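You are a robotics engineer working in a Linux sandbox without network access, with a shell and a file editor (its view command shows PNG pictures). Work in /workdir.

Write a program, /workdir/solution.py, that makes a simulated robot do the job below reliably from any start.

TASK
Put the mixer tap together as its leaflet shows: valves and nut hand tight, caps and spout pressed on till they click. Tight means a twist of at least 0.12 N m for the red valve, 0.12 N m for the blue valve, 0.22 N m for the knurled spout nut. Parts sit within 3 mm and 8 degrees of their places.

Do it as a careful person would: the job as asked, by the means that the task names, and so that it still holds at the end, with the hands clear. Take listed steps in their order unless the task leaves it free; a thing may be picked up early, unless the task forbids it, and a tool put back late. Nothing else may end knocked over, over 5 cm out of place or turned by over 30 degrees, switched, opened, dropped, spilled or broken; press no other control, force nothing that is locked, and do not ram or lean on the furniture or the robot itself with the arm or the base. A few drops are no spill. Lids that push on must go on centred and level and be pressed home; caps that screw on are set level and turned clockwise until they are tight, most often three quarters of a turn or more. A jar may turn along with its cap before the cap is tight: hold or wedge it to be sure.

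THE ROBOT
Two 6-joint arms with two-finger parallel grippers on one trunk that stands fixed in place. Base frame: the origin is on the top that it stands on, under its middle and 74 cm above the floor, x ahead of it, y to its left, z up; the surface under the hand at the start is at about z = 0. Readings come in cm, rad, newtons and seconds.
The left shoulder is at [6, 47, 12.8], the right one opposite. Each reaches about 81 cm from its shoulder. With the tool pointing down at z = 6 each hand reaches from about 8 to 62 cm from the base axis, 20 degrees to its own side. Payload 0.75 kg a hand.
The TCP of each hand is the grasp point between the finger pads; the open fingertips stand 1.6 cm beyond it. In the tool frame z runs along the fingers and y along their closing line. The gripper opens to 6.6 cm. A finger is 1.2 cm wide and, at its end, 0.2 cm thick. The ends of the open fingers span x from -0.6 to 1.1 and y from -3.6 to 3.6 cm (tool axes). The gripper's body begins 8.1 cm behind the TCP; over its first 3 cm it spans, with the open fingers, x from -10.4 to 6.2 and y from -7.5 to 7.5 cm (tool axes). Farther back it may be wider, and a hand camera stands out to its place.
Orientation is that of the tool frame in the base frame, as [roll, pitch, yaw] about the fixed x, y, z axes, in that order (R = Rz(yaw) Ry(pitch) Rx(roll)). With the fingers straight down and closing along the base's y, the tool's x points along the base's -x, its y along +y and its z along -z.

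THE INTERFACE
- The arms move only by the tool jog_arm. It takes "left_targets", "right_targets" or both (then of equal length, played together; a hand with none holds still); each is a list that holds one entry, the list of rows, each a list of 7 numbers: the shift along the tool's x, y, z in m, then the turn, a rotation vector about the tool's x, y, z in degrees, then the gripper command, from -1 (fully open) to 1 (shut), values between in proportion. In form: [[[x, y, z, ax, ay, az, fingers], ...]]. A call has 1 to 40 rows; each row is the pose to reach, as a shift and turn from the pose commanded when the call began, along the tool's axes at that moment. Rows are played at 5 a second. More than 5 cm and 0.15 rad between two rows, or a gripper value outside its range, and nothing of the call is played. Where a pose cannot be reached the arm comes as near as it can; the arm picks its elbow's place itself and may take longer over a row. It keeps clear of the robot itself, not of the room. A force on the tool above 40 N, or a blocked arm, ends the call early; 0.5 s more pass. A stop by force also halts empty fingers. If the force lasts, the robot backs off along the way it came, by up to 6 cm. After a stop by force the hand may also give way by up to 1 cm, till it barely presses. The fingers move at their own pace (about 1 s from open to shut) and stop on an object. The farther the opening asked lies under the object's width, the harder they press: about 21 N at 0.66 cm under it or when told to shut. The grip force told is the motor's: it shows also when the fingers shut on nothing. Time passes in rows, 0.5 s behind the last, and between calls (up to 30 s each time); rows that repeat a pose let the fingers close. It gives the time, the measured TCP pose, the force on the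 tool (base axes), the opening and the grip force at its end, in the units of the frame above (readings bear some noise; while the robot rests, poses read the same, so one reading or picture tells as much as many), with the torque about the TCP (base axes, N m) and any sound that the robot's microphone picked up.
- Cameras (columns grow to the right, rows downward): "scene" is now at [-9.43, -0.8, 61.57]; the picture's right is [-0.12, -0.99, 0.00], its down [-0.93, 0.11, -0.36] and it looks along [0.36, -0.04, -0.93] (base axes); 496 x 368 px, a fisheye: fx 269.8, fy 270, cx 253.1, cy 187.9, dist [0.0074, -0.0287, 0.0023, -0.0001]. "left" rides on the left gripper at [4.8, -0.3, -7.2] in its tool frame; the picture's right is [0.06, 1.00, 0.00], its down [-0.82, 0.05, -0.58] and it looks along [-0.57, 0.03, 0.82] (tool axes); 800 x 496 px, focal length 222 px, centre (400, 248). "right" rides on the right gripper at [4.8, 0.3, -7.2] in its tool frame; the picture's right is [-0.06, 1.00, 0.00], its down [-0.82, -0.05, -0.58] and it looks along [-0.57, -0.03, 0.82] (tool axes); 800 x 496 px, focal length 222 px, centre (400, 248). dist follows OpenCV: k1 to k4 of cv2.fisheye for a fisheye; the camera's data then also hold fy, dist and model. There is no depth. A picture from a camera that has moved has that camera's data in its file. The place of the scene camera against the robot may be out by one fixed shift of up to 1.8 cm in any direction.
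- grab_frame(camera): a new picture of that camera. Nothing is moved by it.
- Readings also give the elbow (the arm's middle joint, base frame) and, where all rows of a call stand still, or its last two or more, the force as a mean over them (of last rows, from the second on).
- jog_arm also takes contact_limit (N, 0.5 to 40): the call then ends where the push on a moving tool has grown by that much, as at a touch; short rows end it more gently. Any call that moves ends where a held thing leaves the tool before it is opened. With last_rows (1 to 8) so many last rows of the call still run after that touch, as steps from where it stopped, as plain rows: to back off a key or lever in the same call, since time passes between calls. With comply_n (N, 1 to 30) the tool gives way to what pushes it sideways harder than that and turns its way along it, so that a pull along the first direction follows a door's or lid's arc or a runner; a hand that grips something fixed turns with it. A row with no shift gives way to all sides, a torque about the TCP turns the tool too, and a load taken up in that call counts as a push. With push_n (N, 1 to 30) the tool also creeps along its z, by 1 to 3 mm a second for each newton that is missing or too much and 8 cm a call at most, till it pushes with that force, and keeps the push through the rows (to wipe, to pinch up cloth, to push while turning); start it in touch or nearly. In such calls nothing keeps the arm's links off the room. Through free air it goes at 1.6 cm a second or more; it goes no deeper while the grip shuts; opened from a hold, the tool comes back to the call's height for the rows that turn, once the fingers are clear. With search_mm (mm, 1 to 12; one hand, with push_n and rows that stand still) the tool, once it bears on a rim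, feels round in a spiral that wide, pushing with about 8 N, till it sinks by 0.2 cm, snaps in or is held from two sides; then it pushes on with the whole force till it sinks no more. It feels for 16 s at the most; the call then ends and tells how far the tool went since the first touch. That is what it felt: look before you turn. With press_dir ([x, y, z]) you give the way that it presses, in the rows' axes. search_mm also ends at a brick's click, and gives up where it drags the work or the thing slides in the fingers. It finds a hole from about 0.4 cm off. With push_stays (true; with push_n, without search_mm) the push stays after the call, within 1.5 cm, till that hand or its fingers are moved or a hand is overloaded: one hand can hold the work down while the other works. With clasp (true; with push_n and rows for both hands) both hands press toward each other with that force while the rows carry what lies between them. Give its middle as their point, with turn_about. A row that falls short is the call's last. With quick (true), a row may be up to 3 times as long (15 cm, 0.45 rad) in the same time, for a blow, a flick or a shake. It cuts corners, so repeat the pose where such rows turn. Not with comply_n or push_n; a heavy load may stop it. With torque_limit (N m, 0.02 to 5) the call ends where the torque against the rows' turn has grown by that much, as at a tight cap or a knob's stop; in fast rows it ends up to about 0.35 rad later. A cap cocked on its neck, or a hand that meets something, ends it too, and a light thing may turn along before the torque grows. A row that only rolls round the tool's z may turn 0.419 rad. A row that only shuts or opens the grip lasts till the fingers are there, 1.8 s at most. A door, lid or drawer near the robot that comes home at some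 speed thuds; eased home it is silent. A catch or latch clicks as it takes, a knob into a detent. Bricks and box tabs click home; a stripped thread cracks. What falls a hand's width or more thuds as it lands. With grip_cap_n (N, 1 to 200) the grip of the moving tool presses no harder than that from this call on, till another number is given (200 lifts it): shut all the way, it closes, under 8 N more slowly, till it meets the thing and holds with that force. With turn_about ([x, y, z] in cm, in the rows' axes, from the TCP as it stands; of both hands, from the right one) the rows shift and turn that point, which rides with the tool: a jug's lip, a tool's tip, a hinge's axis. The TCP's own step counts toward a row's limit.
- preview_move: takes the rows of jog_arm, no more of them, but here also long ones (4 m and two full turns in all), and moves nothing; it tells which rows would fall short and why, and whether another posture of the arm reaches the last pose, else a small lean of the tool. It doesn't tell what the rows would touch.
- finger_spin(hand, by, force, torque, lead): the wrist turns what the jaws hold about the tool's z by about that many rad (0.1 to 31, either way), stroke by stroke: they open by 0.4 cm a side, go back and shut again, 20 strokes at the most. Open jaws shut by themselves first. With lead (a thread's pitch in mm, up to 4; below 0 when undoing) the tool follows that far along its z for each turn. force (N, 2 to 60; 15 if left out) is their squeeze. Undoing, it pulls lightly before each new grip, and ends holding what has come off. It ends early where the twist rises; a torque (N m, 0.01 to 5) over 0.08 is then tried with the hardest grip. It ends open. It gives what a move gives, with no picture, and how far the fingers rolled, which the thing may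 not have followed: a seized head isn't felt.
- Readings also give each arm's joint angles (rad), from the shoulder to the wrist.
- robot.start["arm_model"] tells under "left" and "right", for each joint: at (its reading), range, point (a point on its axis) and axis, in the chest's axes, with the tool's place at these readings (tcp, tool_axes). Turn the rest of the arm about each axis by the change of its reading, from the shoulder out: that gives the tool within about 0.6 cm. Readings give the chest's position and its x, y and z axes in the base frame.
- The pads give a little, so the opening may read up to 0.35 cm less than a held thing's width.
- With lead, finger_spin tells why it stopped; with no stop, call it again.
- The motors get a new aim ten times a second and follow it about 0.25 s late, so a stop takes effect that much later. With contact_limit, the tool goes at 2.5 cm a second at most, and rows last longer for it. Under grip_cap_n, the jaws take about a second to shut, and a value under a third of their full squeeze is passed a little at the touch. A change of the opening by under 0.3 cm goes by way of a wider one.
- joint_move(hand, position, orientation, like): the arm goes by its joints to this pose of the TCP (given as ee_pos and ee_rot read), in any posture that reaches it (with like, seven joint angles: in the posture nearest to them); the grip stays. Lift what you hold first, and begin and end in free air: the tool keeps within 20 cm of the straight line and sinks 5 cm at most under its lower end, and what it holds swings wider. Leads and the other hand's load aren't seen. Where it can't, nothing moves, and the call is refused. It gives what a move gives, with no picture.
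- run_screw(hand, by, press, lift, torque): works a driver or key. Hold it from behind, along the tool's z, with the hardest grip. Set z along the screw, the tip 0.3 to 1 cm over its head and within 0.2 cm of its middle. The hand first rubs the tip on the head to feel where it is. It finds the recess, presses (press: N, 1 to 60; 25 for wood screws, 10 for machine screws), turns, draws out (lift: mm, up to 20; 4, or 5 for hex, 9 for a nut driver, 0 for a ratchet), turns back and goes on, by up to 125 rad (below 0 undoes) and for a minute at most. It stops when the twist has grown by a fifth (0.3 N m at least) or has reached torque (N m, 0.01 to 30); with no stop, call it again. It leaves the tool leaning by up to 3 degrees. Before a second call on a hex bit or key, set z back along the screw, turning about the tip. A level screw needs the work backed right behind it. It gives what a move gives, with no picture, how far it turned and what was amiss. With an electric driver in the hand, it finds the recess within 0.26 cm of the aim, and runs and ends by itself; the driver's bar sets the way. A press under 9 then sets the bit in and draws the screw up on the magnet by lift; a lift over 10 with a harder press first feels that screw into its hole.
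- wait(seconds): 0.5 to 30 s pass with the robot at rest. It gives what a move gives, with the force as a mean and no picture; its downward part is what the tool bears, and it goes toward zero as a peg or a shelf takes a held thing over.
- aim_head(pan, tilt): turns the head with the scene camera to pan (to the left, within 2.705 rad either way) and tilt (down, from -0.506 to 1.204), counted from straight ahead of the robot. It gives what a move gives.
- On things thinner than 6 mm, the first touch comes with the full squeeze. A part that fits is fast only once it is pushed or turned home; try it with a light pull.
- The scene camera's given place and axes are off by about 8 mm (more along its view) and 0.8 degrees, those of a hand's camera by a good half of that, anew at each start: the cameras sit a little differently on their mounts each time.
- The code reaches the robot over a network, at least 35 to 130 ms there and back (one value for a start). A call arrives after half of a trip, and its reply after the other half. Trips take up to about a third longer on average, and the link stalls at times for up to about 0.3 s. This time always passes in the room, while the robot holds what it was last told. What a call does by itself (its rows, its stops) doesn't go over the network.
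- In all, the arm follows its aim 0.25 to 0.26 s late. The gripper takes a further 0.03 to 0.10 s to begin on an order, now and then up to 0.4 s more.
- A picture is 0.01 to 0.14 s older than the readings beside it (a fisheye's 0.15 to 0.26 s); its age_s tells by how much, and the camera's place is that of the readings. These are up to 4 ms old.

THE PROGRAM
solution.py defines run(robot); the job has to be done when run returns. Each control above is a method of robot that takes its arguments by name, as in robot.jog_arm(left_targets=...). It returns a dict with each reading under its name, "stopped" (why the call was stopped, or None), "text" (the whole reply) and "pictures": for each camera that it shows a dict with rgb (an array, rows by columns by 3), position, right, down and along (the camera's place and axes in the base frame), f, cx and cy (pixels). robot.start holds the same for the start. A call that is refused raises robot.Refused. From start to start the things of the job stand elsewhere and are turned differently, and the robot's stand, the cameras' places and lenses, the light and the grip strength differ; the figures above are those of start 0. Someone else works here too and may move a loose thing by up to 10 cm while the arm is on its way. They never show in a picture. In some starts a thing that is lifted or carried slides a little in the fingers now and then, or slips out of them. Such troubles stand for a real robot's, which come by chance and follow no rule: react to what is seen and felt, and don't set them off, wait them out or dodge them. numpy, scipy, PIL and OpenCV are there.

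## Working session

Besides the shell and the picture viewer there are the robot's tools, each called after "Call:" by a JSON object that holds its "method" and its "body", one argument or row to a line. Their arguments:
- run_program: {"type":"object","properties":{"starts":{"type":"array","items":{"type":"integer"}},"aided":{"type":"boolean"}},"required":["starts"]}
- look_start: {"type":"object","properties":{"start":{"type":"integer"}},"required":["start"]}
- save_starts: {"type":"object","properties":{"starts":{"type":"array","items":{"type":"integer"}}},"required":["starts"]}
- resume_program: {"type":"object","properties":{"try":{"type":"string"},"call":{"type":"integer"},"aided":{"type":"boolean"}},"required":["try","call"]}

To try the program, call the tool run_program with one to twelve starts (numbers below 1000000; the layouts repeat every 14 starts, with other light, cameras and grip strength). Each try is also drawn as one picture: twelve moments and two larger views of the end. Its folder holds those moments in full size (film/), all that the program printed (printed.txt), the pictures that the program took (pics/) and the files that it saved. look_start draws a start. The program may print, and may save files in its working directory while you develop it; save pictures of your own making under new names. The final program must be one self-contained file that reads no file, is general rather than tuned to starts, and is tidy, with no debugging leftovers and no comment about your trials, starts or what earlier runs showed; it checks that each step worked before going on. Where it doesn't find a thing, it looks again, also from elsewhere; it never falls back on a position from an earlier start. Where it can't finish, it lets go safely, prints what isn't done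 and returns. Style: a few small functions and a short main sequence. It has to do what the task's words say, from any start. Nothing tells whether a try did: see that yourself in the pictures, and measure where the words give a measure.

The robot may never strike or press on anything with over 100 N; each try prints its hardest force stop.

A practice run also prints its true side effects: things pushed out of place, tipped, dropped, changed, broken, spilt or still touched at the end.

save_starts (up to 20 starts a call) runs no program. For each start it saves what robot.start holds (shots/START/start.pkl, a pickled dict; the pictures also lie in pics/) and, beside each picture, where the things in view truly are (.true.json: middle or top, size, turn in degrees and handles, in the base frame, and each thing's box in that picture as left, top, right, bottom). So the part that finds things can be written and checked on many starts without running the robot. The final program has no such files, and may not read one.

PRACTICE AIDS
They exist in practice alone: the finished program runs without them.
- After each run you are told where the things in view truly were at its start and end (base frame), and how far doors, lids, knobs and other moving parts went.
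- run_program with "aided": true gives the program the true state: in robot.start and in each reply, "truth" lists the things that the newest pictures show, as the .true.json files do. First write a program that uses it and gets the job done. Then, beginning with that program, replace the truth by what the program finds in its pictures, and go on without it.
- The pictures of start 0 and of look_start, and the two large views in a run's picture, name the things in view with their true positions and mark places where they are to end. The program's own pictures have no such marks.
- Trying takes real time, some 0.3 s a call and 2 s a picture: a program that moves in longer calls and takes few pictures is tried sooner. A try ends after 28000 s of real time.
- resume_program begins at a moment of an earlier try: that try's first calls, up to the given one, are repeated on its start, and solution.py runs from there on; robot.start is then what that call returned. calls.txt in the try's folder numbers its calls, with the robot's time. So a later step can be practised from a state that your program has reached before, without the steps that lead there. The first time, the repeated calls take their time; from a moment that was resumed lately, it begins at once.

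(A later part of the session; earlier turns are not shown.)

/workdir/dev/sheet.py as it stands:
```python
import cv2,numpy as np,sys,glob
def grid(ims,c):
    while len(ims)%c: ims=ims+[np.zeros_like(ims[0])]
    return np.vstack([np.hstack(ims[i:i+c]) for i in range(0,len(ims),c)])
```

```bash
cd /workdir && cat src/40* src/50* src/60* src/70*
```

```text
# ---------------------------------------------------------------- arms

UPPER_ARM, ELBOW_BEND, FOREARM, HAND = 30.586, 0.196, 30.0, 19.975
JOINT_LIMITS = np.array([(-3.0, 3.0), (-1.7, 1.2), (0.42, 3.0), (-3.0, 3.0), (0.25, 2.15), (-2.95, 2.95)])
JOINT_AT_REST = np.array([0.3, 0.6, 0.6, 1.5, 1.5, 2.0]) / 1000
WIDEST = 6.6


def sag(joints):
    """How far gravity pulls each joint past its command."""
    return np.array([0, 8 + 21 * np.sin(joints[1] + ELBOW_BEND), 7, 0, 0, 0]) / 1000


def friction(joints):
    """How far each joint trails its command while it moves."""
    return np.array([3, 12 + 8 * abs(np.sin(joints[1] + ELBOW_BEND)), 9, 3, 4.5, 4.5]) / 1000


class Arm:
    """One arm with its camera. Its poses are calibrated and given in the jig's frame."""

    def __init__(self, robot, name):
        self.robot, self.name = robot, name
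        self.side = 1 if name == "left" else -1
        self.shoulder = np.array([6, 47 * self.side, 12.8])
        self.base, self.offsets = np.eye(4), np.zeros(6)
        self.read(robot.start)
        self.mount = inv(self.forward(self.joints)) @ Picture(robot.start["pictures"][name]).pose
        self.command, self.trend = self.joints - sag(self.joints) / 3, np.zeros(6)
        self.opening, self.parked = WIDEST, True
        self.jig_views = []

    def elbow(self, joints):
        turned = about("z", -self.side * joints[..., 0]) @ about("y", joints[..., 1] + ELBOW_BEND)
        return frame(self.shoulder) @ turned @ up(UPPER_ARM)

    def forward(self, joints):
        q = np.moveaxis(joints, -1, 0)
        wrist = self.elbow(joints) @ about("y", q[2] - ELBOW_BEND) @ up(FOREARM)
        return wrist @ about("z", -self.side * q[3]) @ about("y", q[4]) @ about("z", -self.side * q[5]) @ up(HAND)

    def inverse(self, pose):
        x, y, z = np.moveaxis(pose[..., :3, 3] - HAND * pose[..., :3, 2] - self.shoulder, -1, 0)
        swing, rise, span = np.arctan2(y, x), np.arctan2(np.hypot(x, y), z), np.sqrt(x * x + y * y + z * z)
        excess = UPPER_ARM ** 2 - FOREARM ** 2
        upper = rise - np.arccos(np.minimum((span ** 2 + excess) / (2 * UPPER_ARM * span), 1))
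        lower = rise + np.arccos(np.minimum((span ** 2 - excess) / (2 * FOREARM * span), 1))
        hand = about("y", -lower) @ about("z", -swing) @ pose
        return np.stack([-self.side * swing, upper - ELBOW_BEND, lower - upper + ELBOW_BEND,
                         -self.side * np.arctan2(hand[..., 1, 2], hand[..., 0, 2]), np.arccos(hand[..., 2, 2].clip(-1, 1)),
                         -self.side * np.arctan2(hand[..., 2, 1], -hand[..., 2, 0])], -1)

    def pose_at(self, joints):
        return self.base @ self.forward(joints + self.offsets)

    def joints_for(self, pose):
        return self.inverse(inv(self.base) @ pose) - self.offsets

    def reaches(self, pose):
        joints = self.joints_for(pose)
        return ((joints > JOINT_LIMITS[:, 0]) & (joints < JOINT_LIMITS[:, 1])).all(-1)

    @property
    def pose(self):
        return self.pose_at(self.joints)

    def read(self, reply):
        turn = Rotation.from_euler("xyz", reply[f"{self.name}_ee_rot"]).as_rotvec()
        self.joints = self.inverse(frame(reply[f"{self.name}_ee_pos"], turn))
        self.width = reply[f"{self.name}_width"]
        self.force = np.array(reply[f"{self.name}_contact_force"])
        return reply

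    def route(self, start, goal, step):
        """Joint angles from one set to another, the tool going round the shoulder at an even climb."""
        ends = self.forward(np.array([start, goal]))
        places = ends[:, :3, 3] - self.shoulder
        polar = np.column_stack([np.hypot(*places.T[:2]), np.arctan2(*places.T[1::-1]), places[:, 2]])
        swing = abs(polar[1, 1] - polar[0, 1]) * polar[:, 0].max()
        turned = max(abs(goal - start)[3:].max(), norm(untwist(inv(ends[0]) @ ends[1])[3:]))
        count = int(max(np.hypot(swing, norm((polar[1] - polar[0])[::2])) / step, turned / 0.11)) + 1
        shares = np.arange(1, count + 1)[:, None] / count
        radius, angle, height = (polar[0] + shares * (polar[1] - polar[0])).T
        blend = start + shares * (goal - start)
        poses = self.forward(blend)
        poses[:, :3, 3] = np.column_stack([radius * np.cos(angle), radius * np.sin(angle), height]) + self.shoulder
        joints = self.inverse(poses)
        fine = ((joints > JOINT_LIMITS[:, 0] - 0.1) & (joints < JOINT_LIMITS[:, 1] + 0.04)).all()
        return joints if fine else blend

    def move(self, *poses, step=3.5, opening=None, **options):
        """Goes through the poses, each command led by what the joints' sag and friction will take."""
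        self.opening = self.opening if opening is None else min(opening, WIDEST)
        path = [self.joints]
        for pose in poses:
            path.extend(self.route(path[-1], self.joints_for(pose), step))
        for first in range(1, len(path), 30):
            reply = self.follow(path[first:first + 30], options)
            if reply["stopped"]:
                break
        return reply

    def settle(self, pose, **options):
        """A slow move that waits till the joints have caught up."""
        path = self.route(self.joints, self.joints_for(pose), 0.8)
        return self.follow([*path, path[-1]], options)

    def steer(self, pose, point):
        """The change of the shoulder's lift and of the wrist that puts the tool's point where the pose has it."""
        def misses(change):
            reached = self.pose_at(self.joints + np.insert(change, (0, 1), 0))
            return np.r_[(apply(reached, [point]) - apply(pose, [point]))[0], 10 * untwist(reached @ inv(pose))[5]]
        return np.insert(least_squares(misses, np.zeros(4), method="lm").x, (0, 1), 0)

    def land(self, pose, point, beyond, **options):
        """Lowers the tool's point onto its place in the pose and a little beyond.

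        The joints stick, so the wrist alone trims the aim and the shoulder alone makes the last stretch.
        """
        goal = self.joints_for(pose)
        down = np.eye(6)[1] / norm((inv(self.base) @ pose)[:2, 3] - self.shoulder[:2])
        self.settle(self.pose_at(goal - 1.8 * down))
        self.settle(self.pose_at(goal - 0.7 * down))
        for _ in range(3):
            change = self.steer(pose, point) * (0, 0, 0, 1, 1, 1)
            if (abs(change) <= JOINT_AT_REST).all():
                break
            self.follow([self.joints + change] * 2, {})
        change = self.steer(pose, point) * np.eye(6)[1] + beyond * down
        return self.follow(np.linspace(self.joints, self.joints + change, 8)[1:], options)

    def balls(self, joints, width, load=()):
        """Balls that fill the hand, its load and the forearm at these joint angles."""
        local, poses = np.vstack([hand_balls(width), *load]), self.pose_at(joints)
        elbow = (self.base @ self.elbow(joints + self.offsets))[..., None, :3, 3]
        forearm = elbow + np.linspace(0, 0.85, 6)[:, None] * (apply(poses, [(0, 0, -HAND)]) - elbow)
        return np.concatenate([apply(poses, local[:, :3]), forearm], -2), np.r_[local[:, 3], np.full(6, 3.5)]

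    def follow(self, path, options):
        commands, first, last = [self.command], self.joints, self.joints
        for joints in path:
            moving = abs(joints - last) > JOINT_AT_REST
            self.trend = np.where(moving, np.sign(joints - last), self.trend)
            command = np.where(moving, joints - sag(joints) + friction(joints) * self.trend, commands[-1])
            stride = untwist(inv(self.forward(commands[-1])) @ self.forward(command))
            rows = int(max(norm(stride[:3]) / 4.7, norm(stride[3:]) / 0.14)) + 1
            commands.extend(np.linspace(commands[-1], command, rows + 1)[1:])
            last = np.where(moving, joints, last)
        reply = self.jog(untwist(inv(self.forward(self.command)) @ self.forward(np.array(commands[1:]))), **options)
        rest, play = self.joints - sag(self.joints), friction(self.joints)
        moved = abs(last - first) > 0
        self.command = rest + np.where(moved, play * self.trend, np.clip(commands[-1] - rest, -play, play))
        return reply

    def jog(self, twists, **options):
        grip = 1 - 2 * self.opening / WIDEST
        rows = [[*row[:3] / 100, *np.degrees(row[3:]), grip] for row in np.array(twists, float)]
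        return self.read(self.robot.jog_arm(**{f"{self.name}_targets": [np.array(rows).tolist()]}, **options))

    def grip(self, opening, **options):
        self.opening = min(opening, WIDEST)
        self.jog(np.zeros((1, 6)), **options)

    def look(self):
        picture = Picture(self.robot.grab_frame(camera=self.name)["pictures"][self.name])
        picture.arm, picture.joints, picture.width = self, self.joints, self.width
        picture.pose = self.pose @ self.mount
        picture.hide(fingers(self.width, 8) + knuckles(self.width), self.pose, margin=3)
        return picture


# ---------------------------------------------------------------- calibration

JIG_PROBES = [("red", lattice([-4], np.linspace(7, 11, 6), [BOARD_TOP]), 3),
              ("blue", lattice([-4], np.linspace(-11, -7, 6), [BOARD_TOP]), 3),
              ("wood", lattice((-4.7, 4.4), np.linspace(-13.8, 13.8, 14), [BOARD_TOP]), 1),
              ("wood", lattice((-4, -1.3, 1.3, 4), (-13.8, 13.8), [BOARD_TOP]), 1),
              ("wood", lattice([-4], (-12, -6, 6, 12), [BOARD_TOP]), 1),
              ("table", lattice([5.6], np.linspace(-13.8, 13.8, 14), [BOARD_TOP]), 1),
              ("table", lattice([-5.7], np.linspace(-13.8, 13.8, 14), [0]), 1),
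              ("table", lattice((-4, -1.3, 1.3, 4), (-15.6, 15.6), [1]), 1)]


def find_jig(picture):
    """The jig's pose in the base frame, from a picture of the scene camera."""
    masks, best = colour_masks(picture), (-np.inf, None)
    masks = {colour: cv2.GaussianBlur(mask.astype("f4"), (0, 0), 1.5) for colour, mask in masks.items()}
    for yaw in np.radians(np.arange(-45, 46, 5)):
        poses = frame(lattice(np.arange(15, 60), np.arange(-35, 36), [0])) @ about("z", yaw)
        scores = sum(weight * sample(masks[colour], picture.project(apply(poses, points))).sum(1)
                     for colour, points, weight in JIG_PROBES)
        best = max(best, (scores.max(), poses[scores.argmax()]), key=lambda entry: entry[0])
    return Fit([picture], JIG, best[1], (1, 1, 0.7, 0.015, 0.015, 0.05), (4, 3, 2, 2))


def calibrate_mount(arm, picture):
    """Finds how the camera sits on the hand, from the open fingers in its picture."""
    picture.pose, picture.free[3:-3, 3:-3] = arm.mount, 1
    solids = fingers(picture.width)
    points, normals, _ = visible_edges(picture, solids, np.eye(4), 3)
    points, normals = points[points[:, 2] > -1.2], normals[points[:, 2] > -1.2]
    outward = 0.12 * normals @ arm.mount[:3, :2].T
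    probes = [("dark", points - outward, 1), ("light", points + outward, 1)]
    guess = colour_search(picture, probes, np.eye(4), np.array([0.5, 0.5, 0.5, 0, 0, 0]), np.eye(4))
    picture.free[int(picture.project(apply(guess, [(-1.3, 0, -1.2)]))[0, 1]):] = 0
    picture.hide(knuckles(picture.width), guess)
    fit = Fit([picture], solids, guess, (0.4, 0.4, 0.4, 0.008, 0.008, 0.008))
    if fit.quality > 0.45:
        arm.mount = inv(fit.pose) @ arm.mount
    return fit.quality


def sight_jig(picture, solids):
    """Fits the jig in a hand camera's picture; a good fit also refines the arm's calibration."""
    arm = picture.arm
    tool = arm.pose_at(picture.joints)
    picture.pose = tool @ arm.mount
    spread = np.array([1.5, 1.5, 1, 0.06, 0.06, 0.06]) / (1 if len(arm.jig_views) < 3 else 3)
    for attempt in range(4):
        guess = colour_search(picture, JIG_PROBES, np.eye(4), spread, tool, attempt) if attempt else np.eye(4)
        fit = Fit([picture], solids, guess, spread, (10, 6, 4, 3, 2, 2), gap=4, pivot=tool)
        if fit.quality > 0.42 and fit.count > 120:
            noise = inv(fit.information + 1e-3 * np.eye(6)) * 4 + np.diag([0.05] * 3 + [0.002] * 3) ** 2
            arm.jig_views.append((picture.joints, inv(fit.pose) @ tool, np.linalg.cholesky(inv(noise)).T))
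            calibrate_arm(arm)
            return fit
    return None


def calibrate_arm(arm):
    """Solves for the joints' offsets and the base's pose that explain all views of the jig."""
    joints, seen, weights = map(np.array, zip(*arm.jig_views))
    spread = np.array([0.015, 0.015, 0.015, 0.05, 0.05, 0.05, 1.5, 1.5, 1, 0.003, 0.003, 0.015])

    def misses(errors):
        told = arm.first_base @ twist(errors[6:]) @ arm.forward(joints + errors[:6])
        scaled = np.einsum("nij,nj->ni", weights, untwist(inv(told) @ seen))
        return np.r_[(scaled / (1 + (scaled ** 2).sum(1, keepdims=True) / 20) ** 0.25).ravel(), errors / spread]

    errors = least_squares(misses, np.zeros(12), x_scale=spread).x
    arm.offsets, arm.base = errors[:6], arm.first_base @ twist(errors[6:])


# ---------------------------------------------------------------- planning

def clearance(solids, centres, radii, far=4.0):
    """How far each ball is from the nearest solid, up to `far`."""
    flat, gaps = centres.reshape(-1, 3), np.broadcast_to(far + radii, centres.shape[:-1]).flatten()
    for solid in solids:
        near = np.flatnonzero((flat[:, 2] < solid.points[:, 2].max() + gaps) & (norm(flat - solid.middle, axis=1) < solid.radius + gaps))
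        gaps[near] = np.minimum(gaps[near], (flat[near] @ solid.planes[:, :3].T + solid.planes[:, 3]).max(1))
    return gaps.reshape(centres.shape[:-1]) - radii


def crowding(arm, poses, width, solids, load=()):
    """A cost for each pose, which grows as the hand nears the solids; infinite out of reach."""
    gaps = clearance(solids, *arm.balls(arm.joints_for(poses), width, load), far=2.0)
    costs = (0.1 * np.maximum(1.5 - gaps, 0) ** 2 + 10 * np.maximum(0.2 - gaps, 0)).sum(-1)
    return np.where(arm.reaches(poses), costs, np.inf)


def grip_pose(kind, pose, yaw, lean):
    return pointing(apply(pose, [(0, 0, kind.grip)])[..., 0, :], yaw, lean) @ frame(-PAD)


def lookout(pose, rise, aside=2.5):
    """A pose above and ahead of the given one, from which the fingers do not hide its place."""
    return frame(unit(pose[..., :3, 0] * (1, 1, 0)) * -aside + (0, 0, rise)) @ pose


def best_yaw(arm, kind, pose, yaws, lean, rise, solids):
    """The cost and the yaw of the best way to hold a part at this pose."""
    poses = grip_pose(kind, pose, np.asarray(yaws), lean)
    joints = arm.joints_for(poses)
    costs = 0.1 * joints[:, 5] ** 2 + 0.1 / np.maximum(joints[:, 2] - 0.4, 0.01) ** 2 + 10 * lean ** 2
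    costs += np.where(arm.reaches(up(rise + 1.5) @ poses), 0, np.inf)
    for tool in poses, lookout(poses, rise):
        costs[costs < np.inf] += crowding(arm, tool[costs < np.inf], kind.opening, solids) if costs.min() < np.inf else 0
    return costs.min(), yaws[costs.argmin()]


class Leg:
    """How one arm takes a part and sets it down: with one lean, at the heading and the yaw that suit each end."""

    def __init__(self, arm, part, goal, lean, solids, on_tap):
        kind, self.arm, self.lean = part.kind, arm, lean
        taking, yaw = best_yaw(arm, kind, part.pose, heading(part.pose) + kind.headings, lean, rise_over(kind), solids)
        yaws = heading(goal) + kind.headings if kind.keyed and on_tap else ALL_ROUND
        rise = kind.entry - goal[2, 3] + 1.5 if on_tap else 2
        setting, last_yaw = best_yaw(arm, kind, goal, yaws, lean, rise, solids) if taking < np.inf else (0, 0)
        self.cost, self.heading = taking + setting, yaw - heading(part.pose)
        self.goal = frame(goal[:3, 3]) @ about("z", last_yaw - self.heading)


def rise_over(kind):
    """How far above its grip the hand is clear of a part."""
    return min(kind.height - kind.grip, 6.2) + 1.5


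def best_leg(bench, part, goal, on_tap, arms=None):
    solids = bench.obstacles(part)
    leans = np.radians((0, 10, 18, 26, -10, -20))
    return min((Leg(arm, part, goal, lean, solids, on_tap) for arm in arms or bench.arms for lean in leans), key=lambda leg: leg.cost)


def free_spot(bench, part, shared):
    """An open place on the table; a shared one lies in reach of both arms."""
    spots = lattice(np.arange(-30, -8), np.arange(-25, 26), [0])
    room = clearance(bench.obstacles(part), spots + (0, 0, 0.3), 0.0, far=part.kind.radius + 5)
    spans = np.array([norm(spots[:, :2] - apply(arm.base, [arm.shoulder])[0, :2], axis=1) for arm in bench.arms])
    stretch = np.maximum((spans.max(0) if shared else spans.min(0)) - 53, 0)
    return frame(spots[np.argmax(room - 0.4 * stretch - 0.02 * norm(spots, axis=1))])


def raised(arm, pose, height):
    """The pose lifted to that height, and drawn towards the shoulder as far as the arm's reach demands."""
    inward = unit((apply(arm.base, [arm.shoulder])[0] - pose[:3, 3]) * (1, 1, 0))
    poses = frame(np.arange(0, 15, 0.5)[:, None] * inward + (0, 0, max(height - pose[2, 3], 0))) @ pose
    return poses[arm.reaches(poses).argmax()]


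def travel(bench, arm, goal, held=None, hold=None, **options):
    """Moves the hand to the goal, over everything that is in its way."""
    for other in bench.arms:
        if other is not arm and not other.parked:
            park(bench, other)
    solids = bench.obstacles(held)
    load = [np.column_stack([apply(hold, held.kind.balls[:, :3]), held.kind.balls[:, 3]])] if held else ()
    routes = []
    for height in max(arm.pose[2, 3], goal[2, 3]) + np.arange(0, 24, 2):
        corners = [raised(arm, arm.pose, height), raised(arm, goal, height)]
        path = np.vstack([arm.joints_for(corners[0]), arm.route(*arm.joints_for(np.array(corners)), 2.0)])
        gap = clearance(solids, *arm.balls(path, max(arm.width, arm.opening), load)).min()
        routes.append((min(gap, 2.0) - 0.01 * height, corners))
        if gap > 2.0:
            break
    arm.parked = False
    return arm.move(*max(routes, key=lambda route: route[0])[1], goal, **options)


def park(bench, arm):
    arm.parked = True
    travel(bench, arm, arm.base @ pointing((25, 38 * arm.side, 28), -0.4 * arm.side), opening=WIDEST)
    arm.parked = True


# ---------------------------------------------------------------- handling

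def locate(pictures, kind, guess, within, others=()):
    """The part's fit near the guess, standing upright."""
    steps = np.linspace(-within, within, 2 * int(within / 0.12) + 1)
    shifts, starts = lattice(steps, steps, [0]), []
    for turn in [0] if kind.round else [-0.3, -0.15, 0, 0.15, 0.3] if kind.radius < 4 else [-0.04, 0, 0.04]:
        turned = guess @ about("z", turn)
        scores = sum(np.prod(scan(picture, kind.solids, turned, shifts), 0) for picture in pictures)
        starts.append((scores.max(), frame(shifts[scores.argmax()]) @ turned))
    start = max(starts, key=lambda entry: entry[0])[1]
    others = [solid.moved(inv(start)) for solid in others]
    return Fit(pictures, kind.solids, start, (0.3, 0.3, 0.15, 0.004, 0.004, 0 if kind.round else 0.1), (4, 3, 2, 2), others=others)


def pick(bench, leg, part):
    """Takes the part and returns its pose in the tool's frame."""
    arm, kind, pictures = leg.arm, part.kind, []

    def tool():
        return grip_pose(kind, part.pose, heading(part.pose) + leg.heading, leg.lean)

    travel(bench, arm, lookout(tool(), rise_over(kind) + 1), opening=WIDEST)
    for within in (1.0, 0.3):
        pictures.append(arm.look())
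        fit = locate(pictures, kind, part.pose, within)
        note("located", fit.quality, (fit.pose - part.pose)[:3, 3])
        part.put(fit.pose)
        arm.settle(up(rise_over(kind)) @ tool())
    arm.grip(kind.opening)
    for height in 0.7, 0:
        reply = arm.settle(up(height) @ tool(), contact_limit=8)
    note("down", bool(reply["stopped"]), (arm.pose - tool())[:3, 3])
    arm.grip(0)
    hold = inv(arm.pose) @ part.pose
    hold[1, 3] = 0
    width = arm.width
    arm.move(up(max(kind.height, 3) if kind is not SPOUT else 3.5) @ arm.pose, step=1.5)
    note("held", width, arm.width)
    return hold


def measure_hold(picture, kind, hold):
    tool = picture.arm.pose
    pivot = tool @ frame(PAD)
    spread = (0.2, 0.06, 0.15, 0.01, 0.03, 0.01)
    fit = Fit([picture], kind.solids, tool @ hold, spread, (6, 4, 3, 2, 2), pivot=pivot)
    note("hold", fit.quality, fit.count, untwist(inv(pivot) @ fit.pose @ inv(tool @ hold) @ pivot) * (1, 1, 1, 57, 57, 57))
    return inv(tool) @ fit.pose


def aim(bench, leg, part, hold):
    """Looks at the held part and at the tap, and returns the hold and the part's goal as the hand sees them."""
    arm, kind = leg.arm, part.kind
    entry = up(kind.entry - kind.release) @ leg.goal
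    travel(bench, arm, lookout(entry @ inv(hold), 2.0), part, hold)
    picture = arm.look()
    hold = measure_hold(picture, kind, hold)
    picture.hide(kind.solids, arm.pose @ hold)
    pivot = frame(entry[:3, 3])
    fit = Fit([picture], bench.tap(), np.eye(4), (0.3, 0.3, 0.2, 0.005, 0.005, 0.005), (8, 5, 3, 2, 2), pivot=pivot)
    note("tap", fit.quality, fit.count, untwist(inv(pivot) @ fit.pose @ pivot) * (1, 1, 1, 57, 57, 57))
    return hold, fit.pose @ leg.goal


def set_down(bench, leg, part, hold):
    arm = leg.arm
    tool = leg.goal @ inv(hold)
    travel(bench, arm, up(2) @ tool, part, hold)
    arm.settle(up(0.6) @ tool)
    reply = arm.move(up(-0.6) @ tool, step=0.15, contact_limit=3)
    part.put(arm.pose @ hold)
    note("set", bool(reply["stopped"]), part.pose[:3, 3])
    part.put(frame((*part.pose[:2, 3], 0)) @ about("z", heading(part.pose)))
    let_go(arm, part.kind)


def let_go(arm, kind):
    arm.grip(arm.width + 1.2)
    arm.move(raised(arm, arm.pose, arm.pose[2, 3] + rise_over(kind) + 1), step=1.5)
```

```bash
cd /workdir && cat runs/011_start4/solution.py && cat dev/harness.py dev/exp.py dev/aid.py dev/off.py dev/show.sh
```

```text
import sys; sys.path.insert(0,'/workdir/dev')
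from aid import *
STEPS=[(PLATE,0),(SEAT,-9),(SEAT,9),(LIMITER,0),(RING,-9),(RING,0),(RING,9),(RED_VALVE,9),(BLUE_VALVE,-9),(NUT,0),(SHROUD,-9),(SHROUD,9),(HANDLE,-9),(HANDLE,9),(RED_CAP,9),(BLUE_CAP,-9),(SPOUT,0)]
Bench.tap=lambda s:[*C.JIG,*[x for p in s.parts if p.fitted and p.kind not in (SEAT,LIMITER) for x in p.solids]]
def true_now(arm,kind,near):
    p=arm.look(); T=[t for t in p.truth if KINDS.get(t['name']) is kind]
    if not T: return 'unseen'
    t=min(T,key=lambda t:norm(np.array(t['centre'])-JIGAT-near)); return f"TRUE {(np.array(t['centre'])-JIGAT)[:2].round(2)} foot {t['foot_top_z'][0]} tilt {t['tilt']} yaw {t['yaw']}"
def extra(r): return {k:v for k,v in r.items() if not k.startswith(('left_','right_','chest','head')) and k not in('time','text','pictures','truth') and v is not None}
def insert(b,leg,part,hold):
    arm,kind=leg.arm,part.kind; hold,goal=aim(b,leg,part,hold); z0=goal[2,3]-kind.release
    at=lambda:(arm.pose@hold)[:3,3]-(*goal[:2,3],z0); tn=lambda:true_now(arm,kind,goal[:3,3])
    entry=up(kind.entry-kind.release)@goal@inv(hold)
    r=arm.land(entry,hold[:3,3],.5,contact_limit=3); note('land',bool(r['stopped']),at(),arm.force,tn())
    down=lambda:(arm.pose[:3,:3].T@(0,0,-1)).tolist()
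    if at()[2]>kind.entry-.25 and kind is not RING:
        r=arm.jog(np.zeros((2,6)),push_n=8,search_mm=4,press_dir=down()); note('search',extra(r),at(),arm.force,tn())
    if kind.release==kind.seat:
        for i in range(2):
            r=arm.move(up(min(kind.release-.4-at()[2],-.3))@arm.pose,step=.2,contact_limit=5); note('deep',extra(r).keys(),at(),arm.force,tn())
            if at()[2]<kind.release+.3: break
    if kind in (RED_CAP,BLUE_CAP,SPOUT):
        for f in (8,14,20,28):
            r=arm.jog(np.zeros((8,6)),push_n=f,press_dir=down()); note('push',f,extra(r),at(),arm.force,arm.width,tn())
            if 'click' in r['text']: break
    let_go(arm,kind); note('after',tn()); part.put(frame((0,leg.goal[1,3],kind.seat))@about('z',heading(leg.goal))); part.fitted=True
    if kind in (RED_VALVE,BLUE_VALVE,NUT):
        S['tag']=kind.name+' spin'; pose=up(.2)@part.pose
        c,yaw,arm=min(((*best_yaw(a,kind,pose,heading(pose)+kind.headings,0,rise_over(kind),b.obstacles(part)),a) for a in b.arms),key=lambda e:e[0])
        T=grip_pose(kind,pose,yaw,0); travel(b,arm,lookout(T,rise_over(kind)),opening=WIDEST); fit=locate([arm.look()],kind,pose,.5); note('loc',fit.quality,fit.pose[:3,3])
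        T=grip_pose(kind,frame((*fit.pose[:2,3],pose[2,3])),yaw,0); arm.move(up(rise_over(kind))@T,opening=kind.opening); arm.settle(up(.8)@T,contact_limit=8); arm.settle(T,contact_limit=8)
        for i in range(4):
            r=arm.read(arm.robot.finger_spin(hand=arm.name,by=6,force=15,torque=.3 if kind is NUT else .18,lead=1.5)); note('spin',extra(r),(arm.pose-T)[:3,3],arm.width,tn())
            if r['stopped']: break
        let_go(arm,kind); note('after',tn())
def run(robot):
    robot=Proxy(robot); arms=[]
    try:
        arms=setup(robot); b=Bench(arms,START); b.fixtures=[s for s in b.fixtures if MATERIALS[s.material]!='white']+[Solid('white',lattice([18,34],[-16,24],[0]).tolist()+lattice([32],[-16,24],[26]).tolist())]
        for kind,y in STEPS:
            P=[p for p in b.parts if p.kind is kind and not p.fitted]; S['tag']=f'{kind.name} {y}'
            goal=frame((0,y,kind.release),(0,0,np.pi*(kind is SPOUT)))
            leg,p=min(((best_leg(b,p,goal,True),p) for p in P),key=lambda e:e[0].cost)
            if leg.cost>200:
                spot=free_spot(b,p,True); leg,p=min(((best_leg(b,p,spot,False),p) for p in P),key=lambda e:e[0].cost); note('RELAY',leg.arm.name,leg.lean,leg.cost)
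                set_down(b,leg,p,pick(b,leg,p)); leg=best_leg(b,p,goal,True)
            note('LEG',leg.arm.name,leg.lean,leg.cost); insert(b,leg,p,pick(b,leg,p))
        for a in arms: park(b,a)
    except Exception as e: print(traceback.format_exc()[-500:])
    finally: dump(arms=[strip(a) for a in arms]); print('cpu',time.process_time())
"""dev only: logging proxy round the robot"""
import pickle, time, traceback, os, re, copy
import numpy as np, cv2
import core as C
cv2.setNumThreads(1)
np.set_printoptions(precision=2,suppress=True,linewidth=200)
JIG_AT={0:(33.2,-4),6:(33.2,-4),2:(33.2,-9),7:(33.2,-9),9:(33.2,-9),10:(38.2,-14)}
START=int((re.findall(r'start(\d+)',os.getcwd()) or [0])[0]); JIGAT=np.r_[JIG_AT.get(START%14,(38.2,-4)),0]
CALLS=[]; PICS=[]; TRUTH={}; S=dict(n=0,t=0,tag='')
class Proxy:
    def __init__(s,robot): s._r=robot; s.start=robot.start; s.Refused=robot.Refused; s.note('start',{},robot.start)
    def note(s,name,kw,r):
        S['t']=r.get('time',S['t']); S['last']=r
        for t in r.get('truth',[]): TRUTH[t['name'],tuple(t['centre'])]=t
        for c,p in r.get('pictures',{}).items(): p['file']=os.getcwd()+f"/pics/{S['n']:03d}_{c}.png"; p['truth']=r.get('truth')
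        CALLS.append(dict(n=S['n'],name=name,kw=kw,tag=S['tag'],r={k:v for k,v in r.items() if k!='pictures'}))
    def __getattr__(s,name):
        def call(**kw):
            try: r=getattr(s._r,name)(**kw)
            except s.Refused as e: print('REFUSED',name,e); raise
            S['n']+=1; s.note(name,kw,r); return r
        return call
_init=C.Picture.__init__
def init(s,data):
    _init(s,data); s.file=data.get('file'); s.tag=S['tag']; s.truth=data.get('truth'); s.data={k:v for k,v in data.items() if k!='rgb'}
C.Picture.__init__=init
_look=C.Arm.look
def look(s,*a,**k):
    p=_look(s,*a,**k); PICS.append(dict(data=p.data,tag=p.tag,hand=s.name,joints=p.joints,width=p.width,pose=p.pose,tool=s.pose,n=S['n'])); return p
C.Arm.look=look
def strip(a): return {k:v for k,v in vars(a).items() if k!='robot'}
def dump(**extra): pickle.dump(dict(calls=CALLS,pics=PICS,truth=TRUTH,**extra),open('log.pkl','wb'))
NOTES=[]
def note(*a):
    f=lambda x:'%.2f'%x if isinstance(x,(float,np.floating)) else '['+' '.join('%.2f'%v for v in x)+']' if isinstance(x,np.ndarray) else str(x)
    NOTES.append(f"{S['n']} {S['t']:.0f}s {S['tag']}: "+' '.join(map(f,a))); open('notes.txt','a').write(NOTES[-1]+'\n')
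C.note=note
from harness import *
from core import *
rad=np.radians
def setup(robot):
    arms=[Arm(robot,h) for h in ('left','right')]
    for a in arms: a.move(pointing((25,38*a.side,28),-a.side*.4))
    robot.aim_head(pan=0,tilt=1.0)
    f=find_jig(Picture(robot.grab_frame(camera='scene')['pictures']['scene']))
    for a in arms:
        B=a.base=a.first_base=inv(frame([*f.pose[:2,3],0],[0,0,heading(f.pose)])); S['tag']='cal'
        print('mount',calibrate_mount(a,a.look())); out=[]
        for x,y,z,yaw,lean in ((-4,18,24,-60,0),(-4,8,22,-20,0),(-7,4,15,0,5),(-3,9,14,-80,-5),(0,12,14,-130,0),(-8,12,14,-35,20),(-4,6,16,40,-5),(-3,3,12,-30,-8)):
            P=pointing((x,y*a.side,z),rad(yaw*a.side),rad(lean))
            if not a.reaches(P): P=frame((-3,3*a.side,0))@P
            if not a.reaches(P): out.append('x'); continue
            a.move(P); T=a.pose; g=sight_jig(a.look(),JIG); out.append('-' if g is None else '%.2f/%.2f'%(g.quality,norm(untwist(inv(T)@g.pose@T)[:3])))
        print(*out); a.move(up(12)@a.pose if a.reaches(up(12)@a.pose) else pointing((-10,10*a.side,24),-a.side*.8),rest(a))
    return arms
def rest(a): return a.base@pointing((25,38*a.side,28),-a.side*.4)
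def natural(a,p): d=p-apply(a.base,[a.shoulder])[0]; return np.arctan2(d[1],d[0])
def truth(name): return [(np.array(t['centre'])-JIGAT,t) for (n,c),t in TRUTH.items() if name in n]
"""dev only: a bench filled from the saved truth"""
from exp import *
KINDS={'cover plate':PLATE,'valve seat':SEAT,'flow limiter':LIMITER,'seal ring':RING,'red valve':RED_VALVE,'blue valve':BLUE_VALVE,'knurled spout nut':NUT,'valve shroud':SHROUD,'cross handle':HANDLE,'red index cap':RED_CAP,'blue index cap':BLUE_CAP,'swan neck spout':SPOUT}
def true_pose(t,jig):
    k=KINDS[t['name']]; c=np.array(t['centre'])-jig; yaw=rad(t['yaw'])
    if k is PLATE: yaw+=np.pi/2
    T=frame([*c[:2],t['foot_top_z'][0]],[0,0,yaw])
    if k is SPOUT: T=T@about('z',-np.pi/2)@frame((-4.65,0,0))
    return T
def true_parts(k):
    jig=np.r_[JIG_AT.get(k%14,(38.2,-4)),0]; T=pickle.load(open(f'/workdir/tmp/truth{k%14}.pkl','rb'))
    P=[Part(KINDS[n],true_pose(t,jig)) for (n,c),t in T.items() if n in KINDS]
    if not any(p.kind is SPOUT for p in P): P.append(Part(SPOUT,frame((4.95,-22.5,.6))))
    return P,jig
def fixtures(jig):
    B=frame(-jig)
    S=[*Part(RACK,frame((8.9,25,0))).solids,*Part(STAND,frame((4.95,-22.5,0))).solids]
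    S+=[cylinder('black',6.5,0,8).moved(B),cylinder('black',3,0,60).moved(B),*[cylinder('black',10,0,3,y=y).moved(frame((6,0,0))@B) for y in (47,-47)]]
    S+=[Solid('white',lattice([15,34],[-16,24],[0]).tolist()+lattice([30],[-16,24],[26]).tolist()),box('green',(28,41),(30,39),(0,8.5)).moved(B),box('green',(18,50),(42,60),(0,13)).moved(B)]
    return S
class Bench:
    def __init__(s,arms,k):
        s.arms=arms; s.parts,jig=true_parts(k); s.fixtures=fixtures(jig)
    def obstacles(s,without=None): return [*C.JIG,*s.fixtures,*[x for p in s.parts if p is not without for x in p.solids]]
from data import *
import core as C, time
JIG={0:(33.2,-4),6:(33.2,-4),2:(33.2,-9),7:(33.2,-9),9:(33.2,-9),10:(38.2,-14)}
def jig_of(k): return np.r_[JIG.get(k%14,(38.2,-4)),0]
class Fake:
    def __init__(s,L): s.L=L; s.start=s.un(L[0]['r'])
    def un(s,r): return {**r,'pictures':{c:unpack(p) for c,p in r['pictures'].items()}}
    def grab_frame(s,camera): return s.un(s.e['r'])
DEG=np.array([1,1,1,57.3,57.3,57.3])
def draw(p,solids,T,k=1,im=None,col=(0,255,0),**kw):
    im=cv2.resize(p.image,None,fx=k,fy=k,interpolation=cv2.INTER_CUBIC) if im is None else im
    X=C.visible_edges(p,solids,T,2.0/k**.5,**kw)[0]
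    if len(X):
      for u,v in (p.project(C.apply(T,X))+.5)*k-.5: cv2.circle(im,(int(round(u)),int(round(v))),0,col,1)
    return im
def logpics(run,tag=None,hand=None):
    L=load(run); out=[]; files=picfiles(run,L)
    for d in L['pics']:
        if (tag is None or tag in d['tag']) and (hand is None or hand==d['hand']):
            rgb=cv2.imread(files[d['n']])[:,:,::-1].copy(); p=C.Picture({**d['data'],'rgb':rgb}); p.rgb=rgb
            for k in d:
                setattr(p,k,d[k])
            p.truth=d['data']['truth']; p.hide(C.fingers(p.width,8)+C.knuckles(p.width),p.tool,3); out.append(p)
    return out
def crop(p,X,r=50,k=4,im=None,flip=True):
    im=cv2.resize(p.rgb,None,fx=k,fy=k,interpolation=cv2.INTER_CUBIC) if im is None else im
    u,v=((p.project(np.array(X,float))+.5)*k).astype(int); z=cv2.getRectSubPix(im,(2*r*k,2*r*k),(float(u),float(v)))
    return np.ascontiguousarray(z[::-1,::-1] if flip else z)
def picfiles(run,L):
    fs=sorted((f for f in glob.glob(f'/workdir/runs/{run}/pics/*.png') if int(os.path.basename(f).split('_')[0])>0),key=lambda f:int(os.path.basename(f).split('_')[0]))
    ns=[c['n'] for c in L['calls'] if c['name']=='grab_frame']
    return dict(zip(ns[::-1],fs[::-1]))
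def calibrated(run,tag='survey'):
    L=load(run); P=logpics(run,tag); A={}
    for d in L['arms']:
        a=C.Arm.__new__(C.Arm); vars(a).update(d); A[a.name]=a
    for p in P: p.arm=A[p.hand]; p.pose=p.arm.pose_at(p.joints)@p.arm.mount
    return P,A,L
def ticks(im,x0,x1,y0,y1,k,step=2):
    for x in range(int(x0)+1,int(x1)+1):
        if x%step==0: cv2.line(im,(0,int((x1-x)*k)),(6,int((x1-x)*k)),(255,0,255),1); cv2.putText(im,str(x),(8,int((x1-x)*k)+3),0,.35,(255,0,255))
    for y in range(int(y0)+1,int(y1)+1):
        if y%step==0: cv2.line(im,(int((y1-y)*k),0),(int((y1-y)*k),6),(255,0,255),1); cv2.putText(im,str(y),(int((y1-y)*k)-9,16),0,.35,(255,0,255))
    return im
def ortho(P,z,x0,x1,y0,y1,k=20,step=2):
    X,Y=np.meshgrid(np.arange(x1,x0,-1/k),np.arange(y1,y0,-1/k),indexing='ij'); G=np.stack([X,Y,X*0+z],-1); S=0; W=1e-9
    for p in P:
        u=p.project(G); d=G-p.pose[:3,3]; w=C.sample(p.free,u)*(d[...,2]**2/(d**2).sum(-1)**2*400)**3; S=S+C.sample(p.rgb,u)*w[...,None]; W=W+w
    return ticks((S/W[...,None]).astype('u1'),x0,x1,y0,y1,k,step)
#!/bin/bash
sed -E 's/stopped in row//; s/dict_keys//; s/"[a-z]+ joints allow[^"]*"(: \[[^]]*\])?,? ?//; s/; the commanded pose[^'"'"']*//g; s/it sank and bears again, or is held from two sides/SANK/g; s/the [a-z]+ tool went since the first touch/went/; s/, .stopped in row.*\}/}/; s/\(\[.stopped.*\]\)/STOP/; s/\((left|right) hand\)//g' /workdir/runs/$1/notes.txt
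```

View /workdir/start0/pics/000_scene.png

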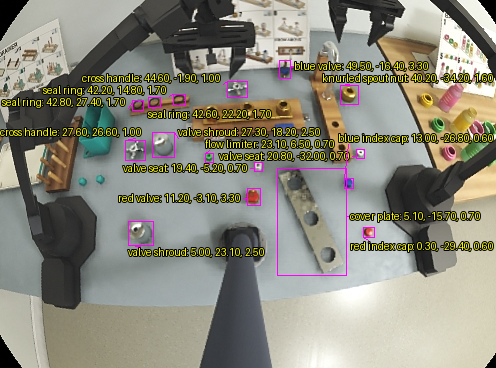

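```bash
cd /workdir && cat runs/012_start4/solution.py && cat dev/t.py | head -40 && cat dev/data.py dev/plot.py
```

```text
import sys; sys.path.insert(0,'/workdir/dev')
from aid import *
def run(robot):
    robot=Proxy(robot); arms=[Arm(robot,h) for h in ('left','right')]; D=[]
    try:
        for a in arms: a.base=frame(-JIGAT); a.move(rest(a))
        a=arms[START%2]; P=pointing((0,9 if a.side>0 else 0,13),-a.side*.9); a.move(up(5)@P,P); a.settle(up(-1)@P)
        cmd=a.command.copy()
        def go(tag,dq,rows=1,hold=0):
            nonlocal cmd
            cs=np.r_[np.linspace(cmd,cmd+dq,rows+1)[1:],np.tile(cmd+dq,(hold,1))]
            r=a.jog(untwist(inv(a.forward(cmd))@a.forward(cs))); cmd=cmd+dq; D.append((tag,r['time'],cmd.copy(),a.joints,a.force,r[a.name+'_wrist_torque']))
        def wait(tag,t=.5):
            r=a.read(robot.wait(seconds=t)); D.append((tag,r['time'],cmd.copy(),a.joints,a.force,r[a.name+'_wrist_torque']))
        wait('w');wait('w')
        for j,s in ((0,1.5),(1,6),(2,4),(3,2),(4,2.5),(5,2)):
            e=np.eye(6)[j]*s/1000
            go(f'j{j} big',-8*e,4); wait('w'); go(f'j{j} big',12*e,4); wait('w'); wait('w'); wait('w',2)
            for k in range(2): go(f'j{j} +',e/2); wait('w')
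            for k in range(10): go(f'j{j} -',-e,1,2)
            wait('w'); go(f'j{j} big',5*e,2); wait('w')
        for d in ((30,0,0,0,0,0),(-30,0,0,0,0,0),(0,-70,90,0,-50,0),(0,70,-90,0,50,0),(0,0,0,0,0,300),(0,0,0,0,0,-300)):
            go('fast',np.array(d)/1000,3)
            for k in range(4): wait('w')
        a.opening=3; go('grip',np.zeros(6)); wait('w'); a.opening=0; go('grip',np.zeros(6)); wait('w'); a.opening=6.6; go('grip',np.zeros(6)); wait('w')
    except Exception as e: print(traceback.format_exc()[-500:])
    finally: dump(D=D)
from off import *
from plot import plot
ims=[]
def mk(h):
    a=C.Arm.__new__(C.Arm); a.name=h; a.side=1 if h=='left' else -1; a.shoulder=np.array([6,47*a.side,12.8]); return a
for k in (4,13):
    L=load(f'012_start{k}'); D=L['D']; h=('left','right')[k%2]; a=mk(h); R=[c['r'] for c in L['calls']][-len(D):]
    tags=[d[0] for d in D]; c=np.array([d[2] for d in D])*1000; q=np.array([d[3] for d in D])*1000
    raw=np.array([r[h+'_joint angles'] for r in R])[:,[0,1,3,4,5,6]]*1000; pos=np.array([r[h+'_ee_pos'] for r in R])
    st=[tags.index(f'j{j} big') for j in range(6)]+[tags.index('fast')]
    for j in range(6):
        s=slice(st[j]-1,st[j+1]); i=np.arange(len(D))[s]; q0=q[st[j]-1]/1000
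        J=(a.forward(q0+np.eye(6)[j]*1e-3)-a.forward(q0))[:3,3]; bypos=(pos[s]-pos[st[j]-1])@J/(J@J+1e-12)
        ims.append(plot([(i,c[s,j]-c[st[j]-1,j]),(i,q[s,j]-q[st[j]-1,j]),(i,raw[s,j]-raw[st[j]-1,j]),(i,bypos*(j<5))],330,260,f'{k} j{j} cmd r, ik g, raw b, pos o'))
    if k==4:
        for i in range(st[3]+4,st[4]): print(tags[i],R[i][h+'_ee_pos'],R[i][h+'_ee_rot'],raw[i],R[i][h+'_elbow'])
save('a',grid(ims,6))
import sys; sys.path.insert(0,'/workdir/dev')
from probe import *
from sheet import grid
import glob
np.set_printoptions(precision=2,suppress=True,linewidth=200)
def load(run): return pickle.load(open(f'/workdir/runs/{run}/log.pkl','rb'))
def pics(run,tag=None,hand=None):
    out=[]
    for e in load(run):
        if e['name']=='pic' and (tag is None or e['tag']==tag) and (hand is None or e['hand']==hand):
            p=unpack(e['r']['pictures'][e['hand']]); p['e']=e; p['hand']=e['hand']; out.append(p)
    return out
def save(name,rgb): cv2.imwrite(f'/workdir/tmp/{name}.png',rgb[:,:,::-1])
def zoom(im,x0,y0,x1,y1,k,ticks=20):
    z=cv2.resize(np.ascontiguousarray(im[y0:y1,x0:x1]),None,fx=k,fy=k,interpolation=cv2.INTER_CUBIC)
    if ticks:
        for x in range(-(-x0//ticks)*ticks,x1,ticks):
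            X=int((x-x0+.5)*k); cv2.line(z,(X,0),(X,6),(255,0,255),1); cv2.putText(z,str(x),(X-12,18),0,0.35,(255,0,255),1)
        for y in range(-(-y0//ticks)*ticks,y1,ticks):
            Y=int((y-y0+.5)*k); cv2.line(z,(0,Y),(6,Y),(255,0,255),1); cv2.putText(z,str(y),(8,Y+4),0,0.35,(255,0,255),1)
    return z
import os
if os.path.basename(sys.argv[0]) not in ('robot_link.py',):
    for _f in ('a','b','c'):
        if os.path.exists(f'/workdir/tmp/{_f}.png'): os.remove(f'/workdir/tmp/{_f}.png')
import numpy as np, cv2
COL=[(220,0,0),(0,150,0),(0,0,220),(200,120,0),(160,0,160),(0,160,160),(0,0,0)]
def plot(series,w=620,h=260,title=''):
    im=np.full((h,w,3),255,'u1'); X=np.concatenate([s[0] for s in series]); Y=np.concatenate([s[1] for s in series])
    x0,x1,y0,y1=X.min(),X.max()+1e-9,Y.min(),Y.max()+1e-9
    f=lambda x,y:(int(40+(x-x0)/(x1-x0)*(w-50)),int(h-20-(y-y0)/(y1-y0)*(h-35)))
    for v in np.linspace(y0,y1,6): cv2.line(im,f(x0,v),f(x1,v),(230,230,230),1); cv2.putText(im,'%.3g'%v,(0,f(x0,v)[1]+4),0,.35,(0,0,0))
    for v in np.linspace(x0,x1,6): cv2.putText(im,'%.3g'%v,(f(v,y0)[0]-12,h-4),0,.35,(0,0,0))
    for (x,y,*o),c in zip(series,COL*9):
        P=[f(a,b) for a,b in zip(x,y)]
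        if not o: cv2.polylines(im,[np.array(P)],False,c,1,cv2.LINE_AA)
        for p in P: cv2.circle(im,p,2,c,-1)
    cv2.putText(im,title,(45,11),0,.45,(0,0,0)); return im
```

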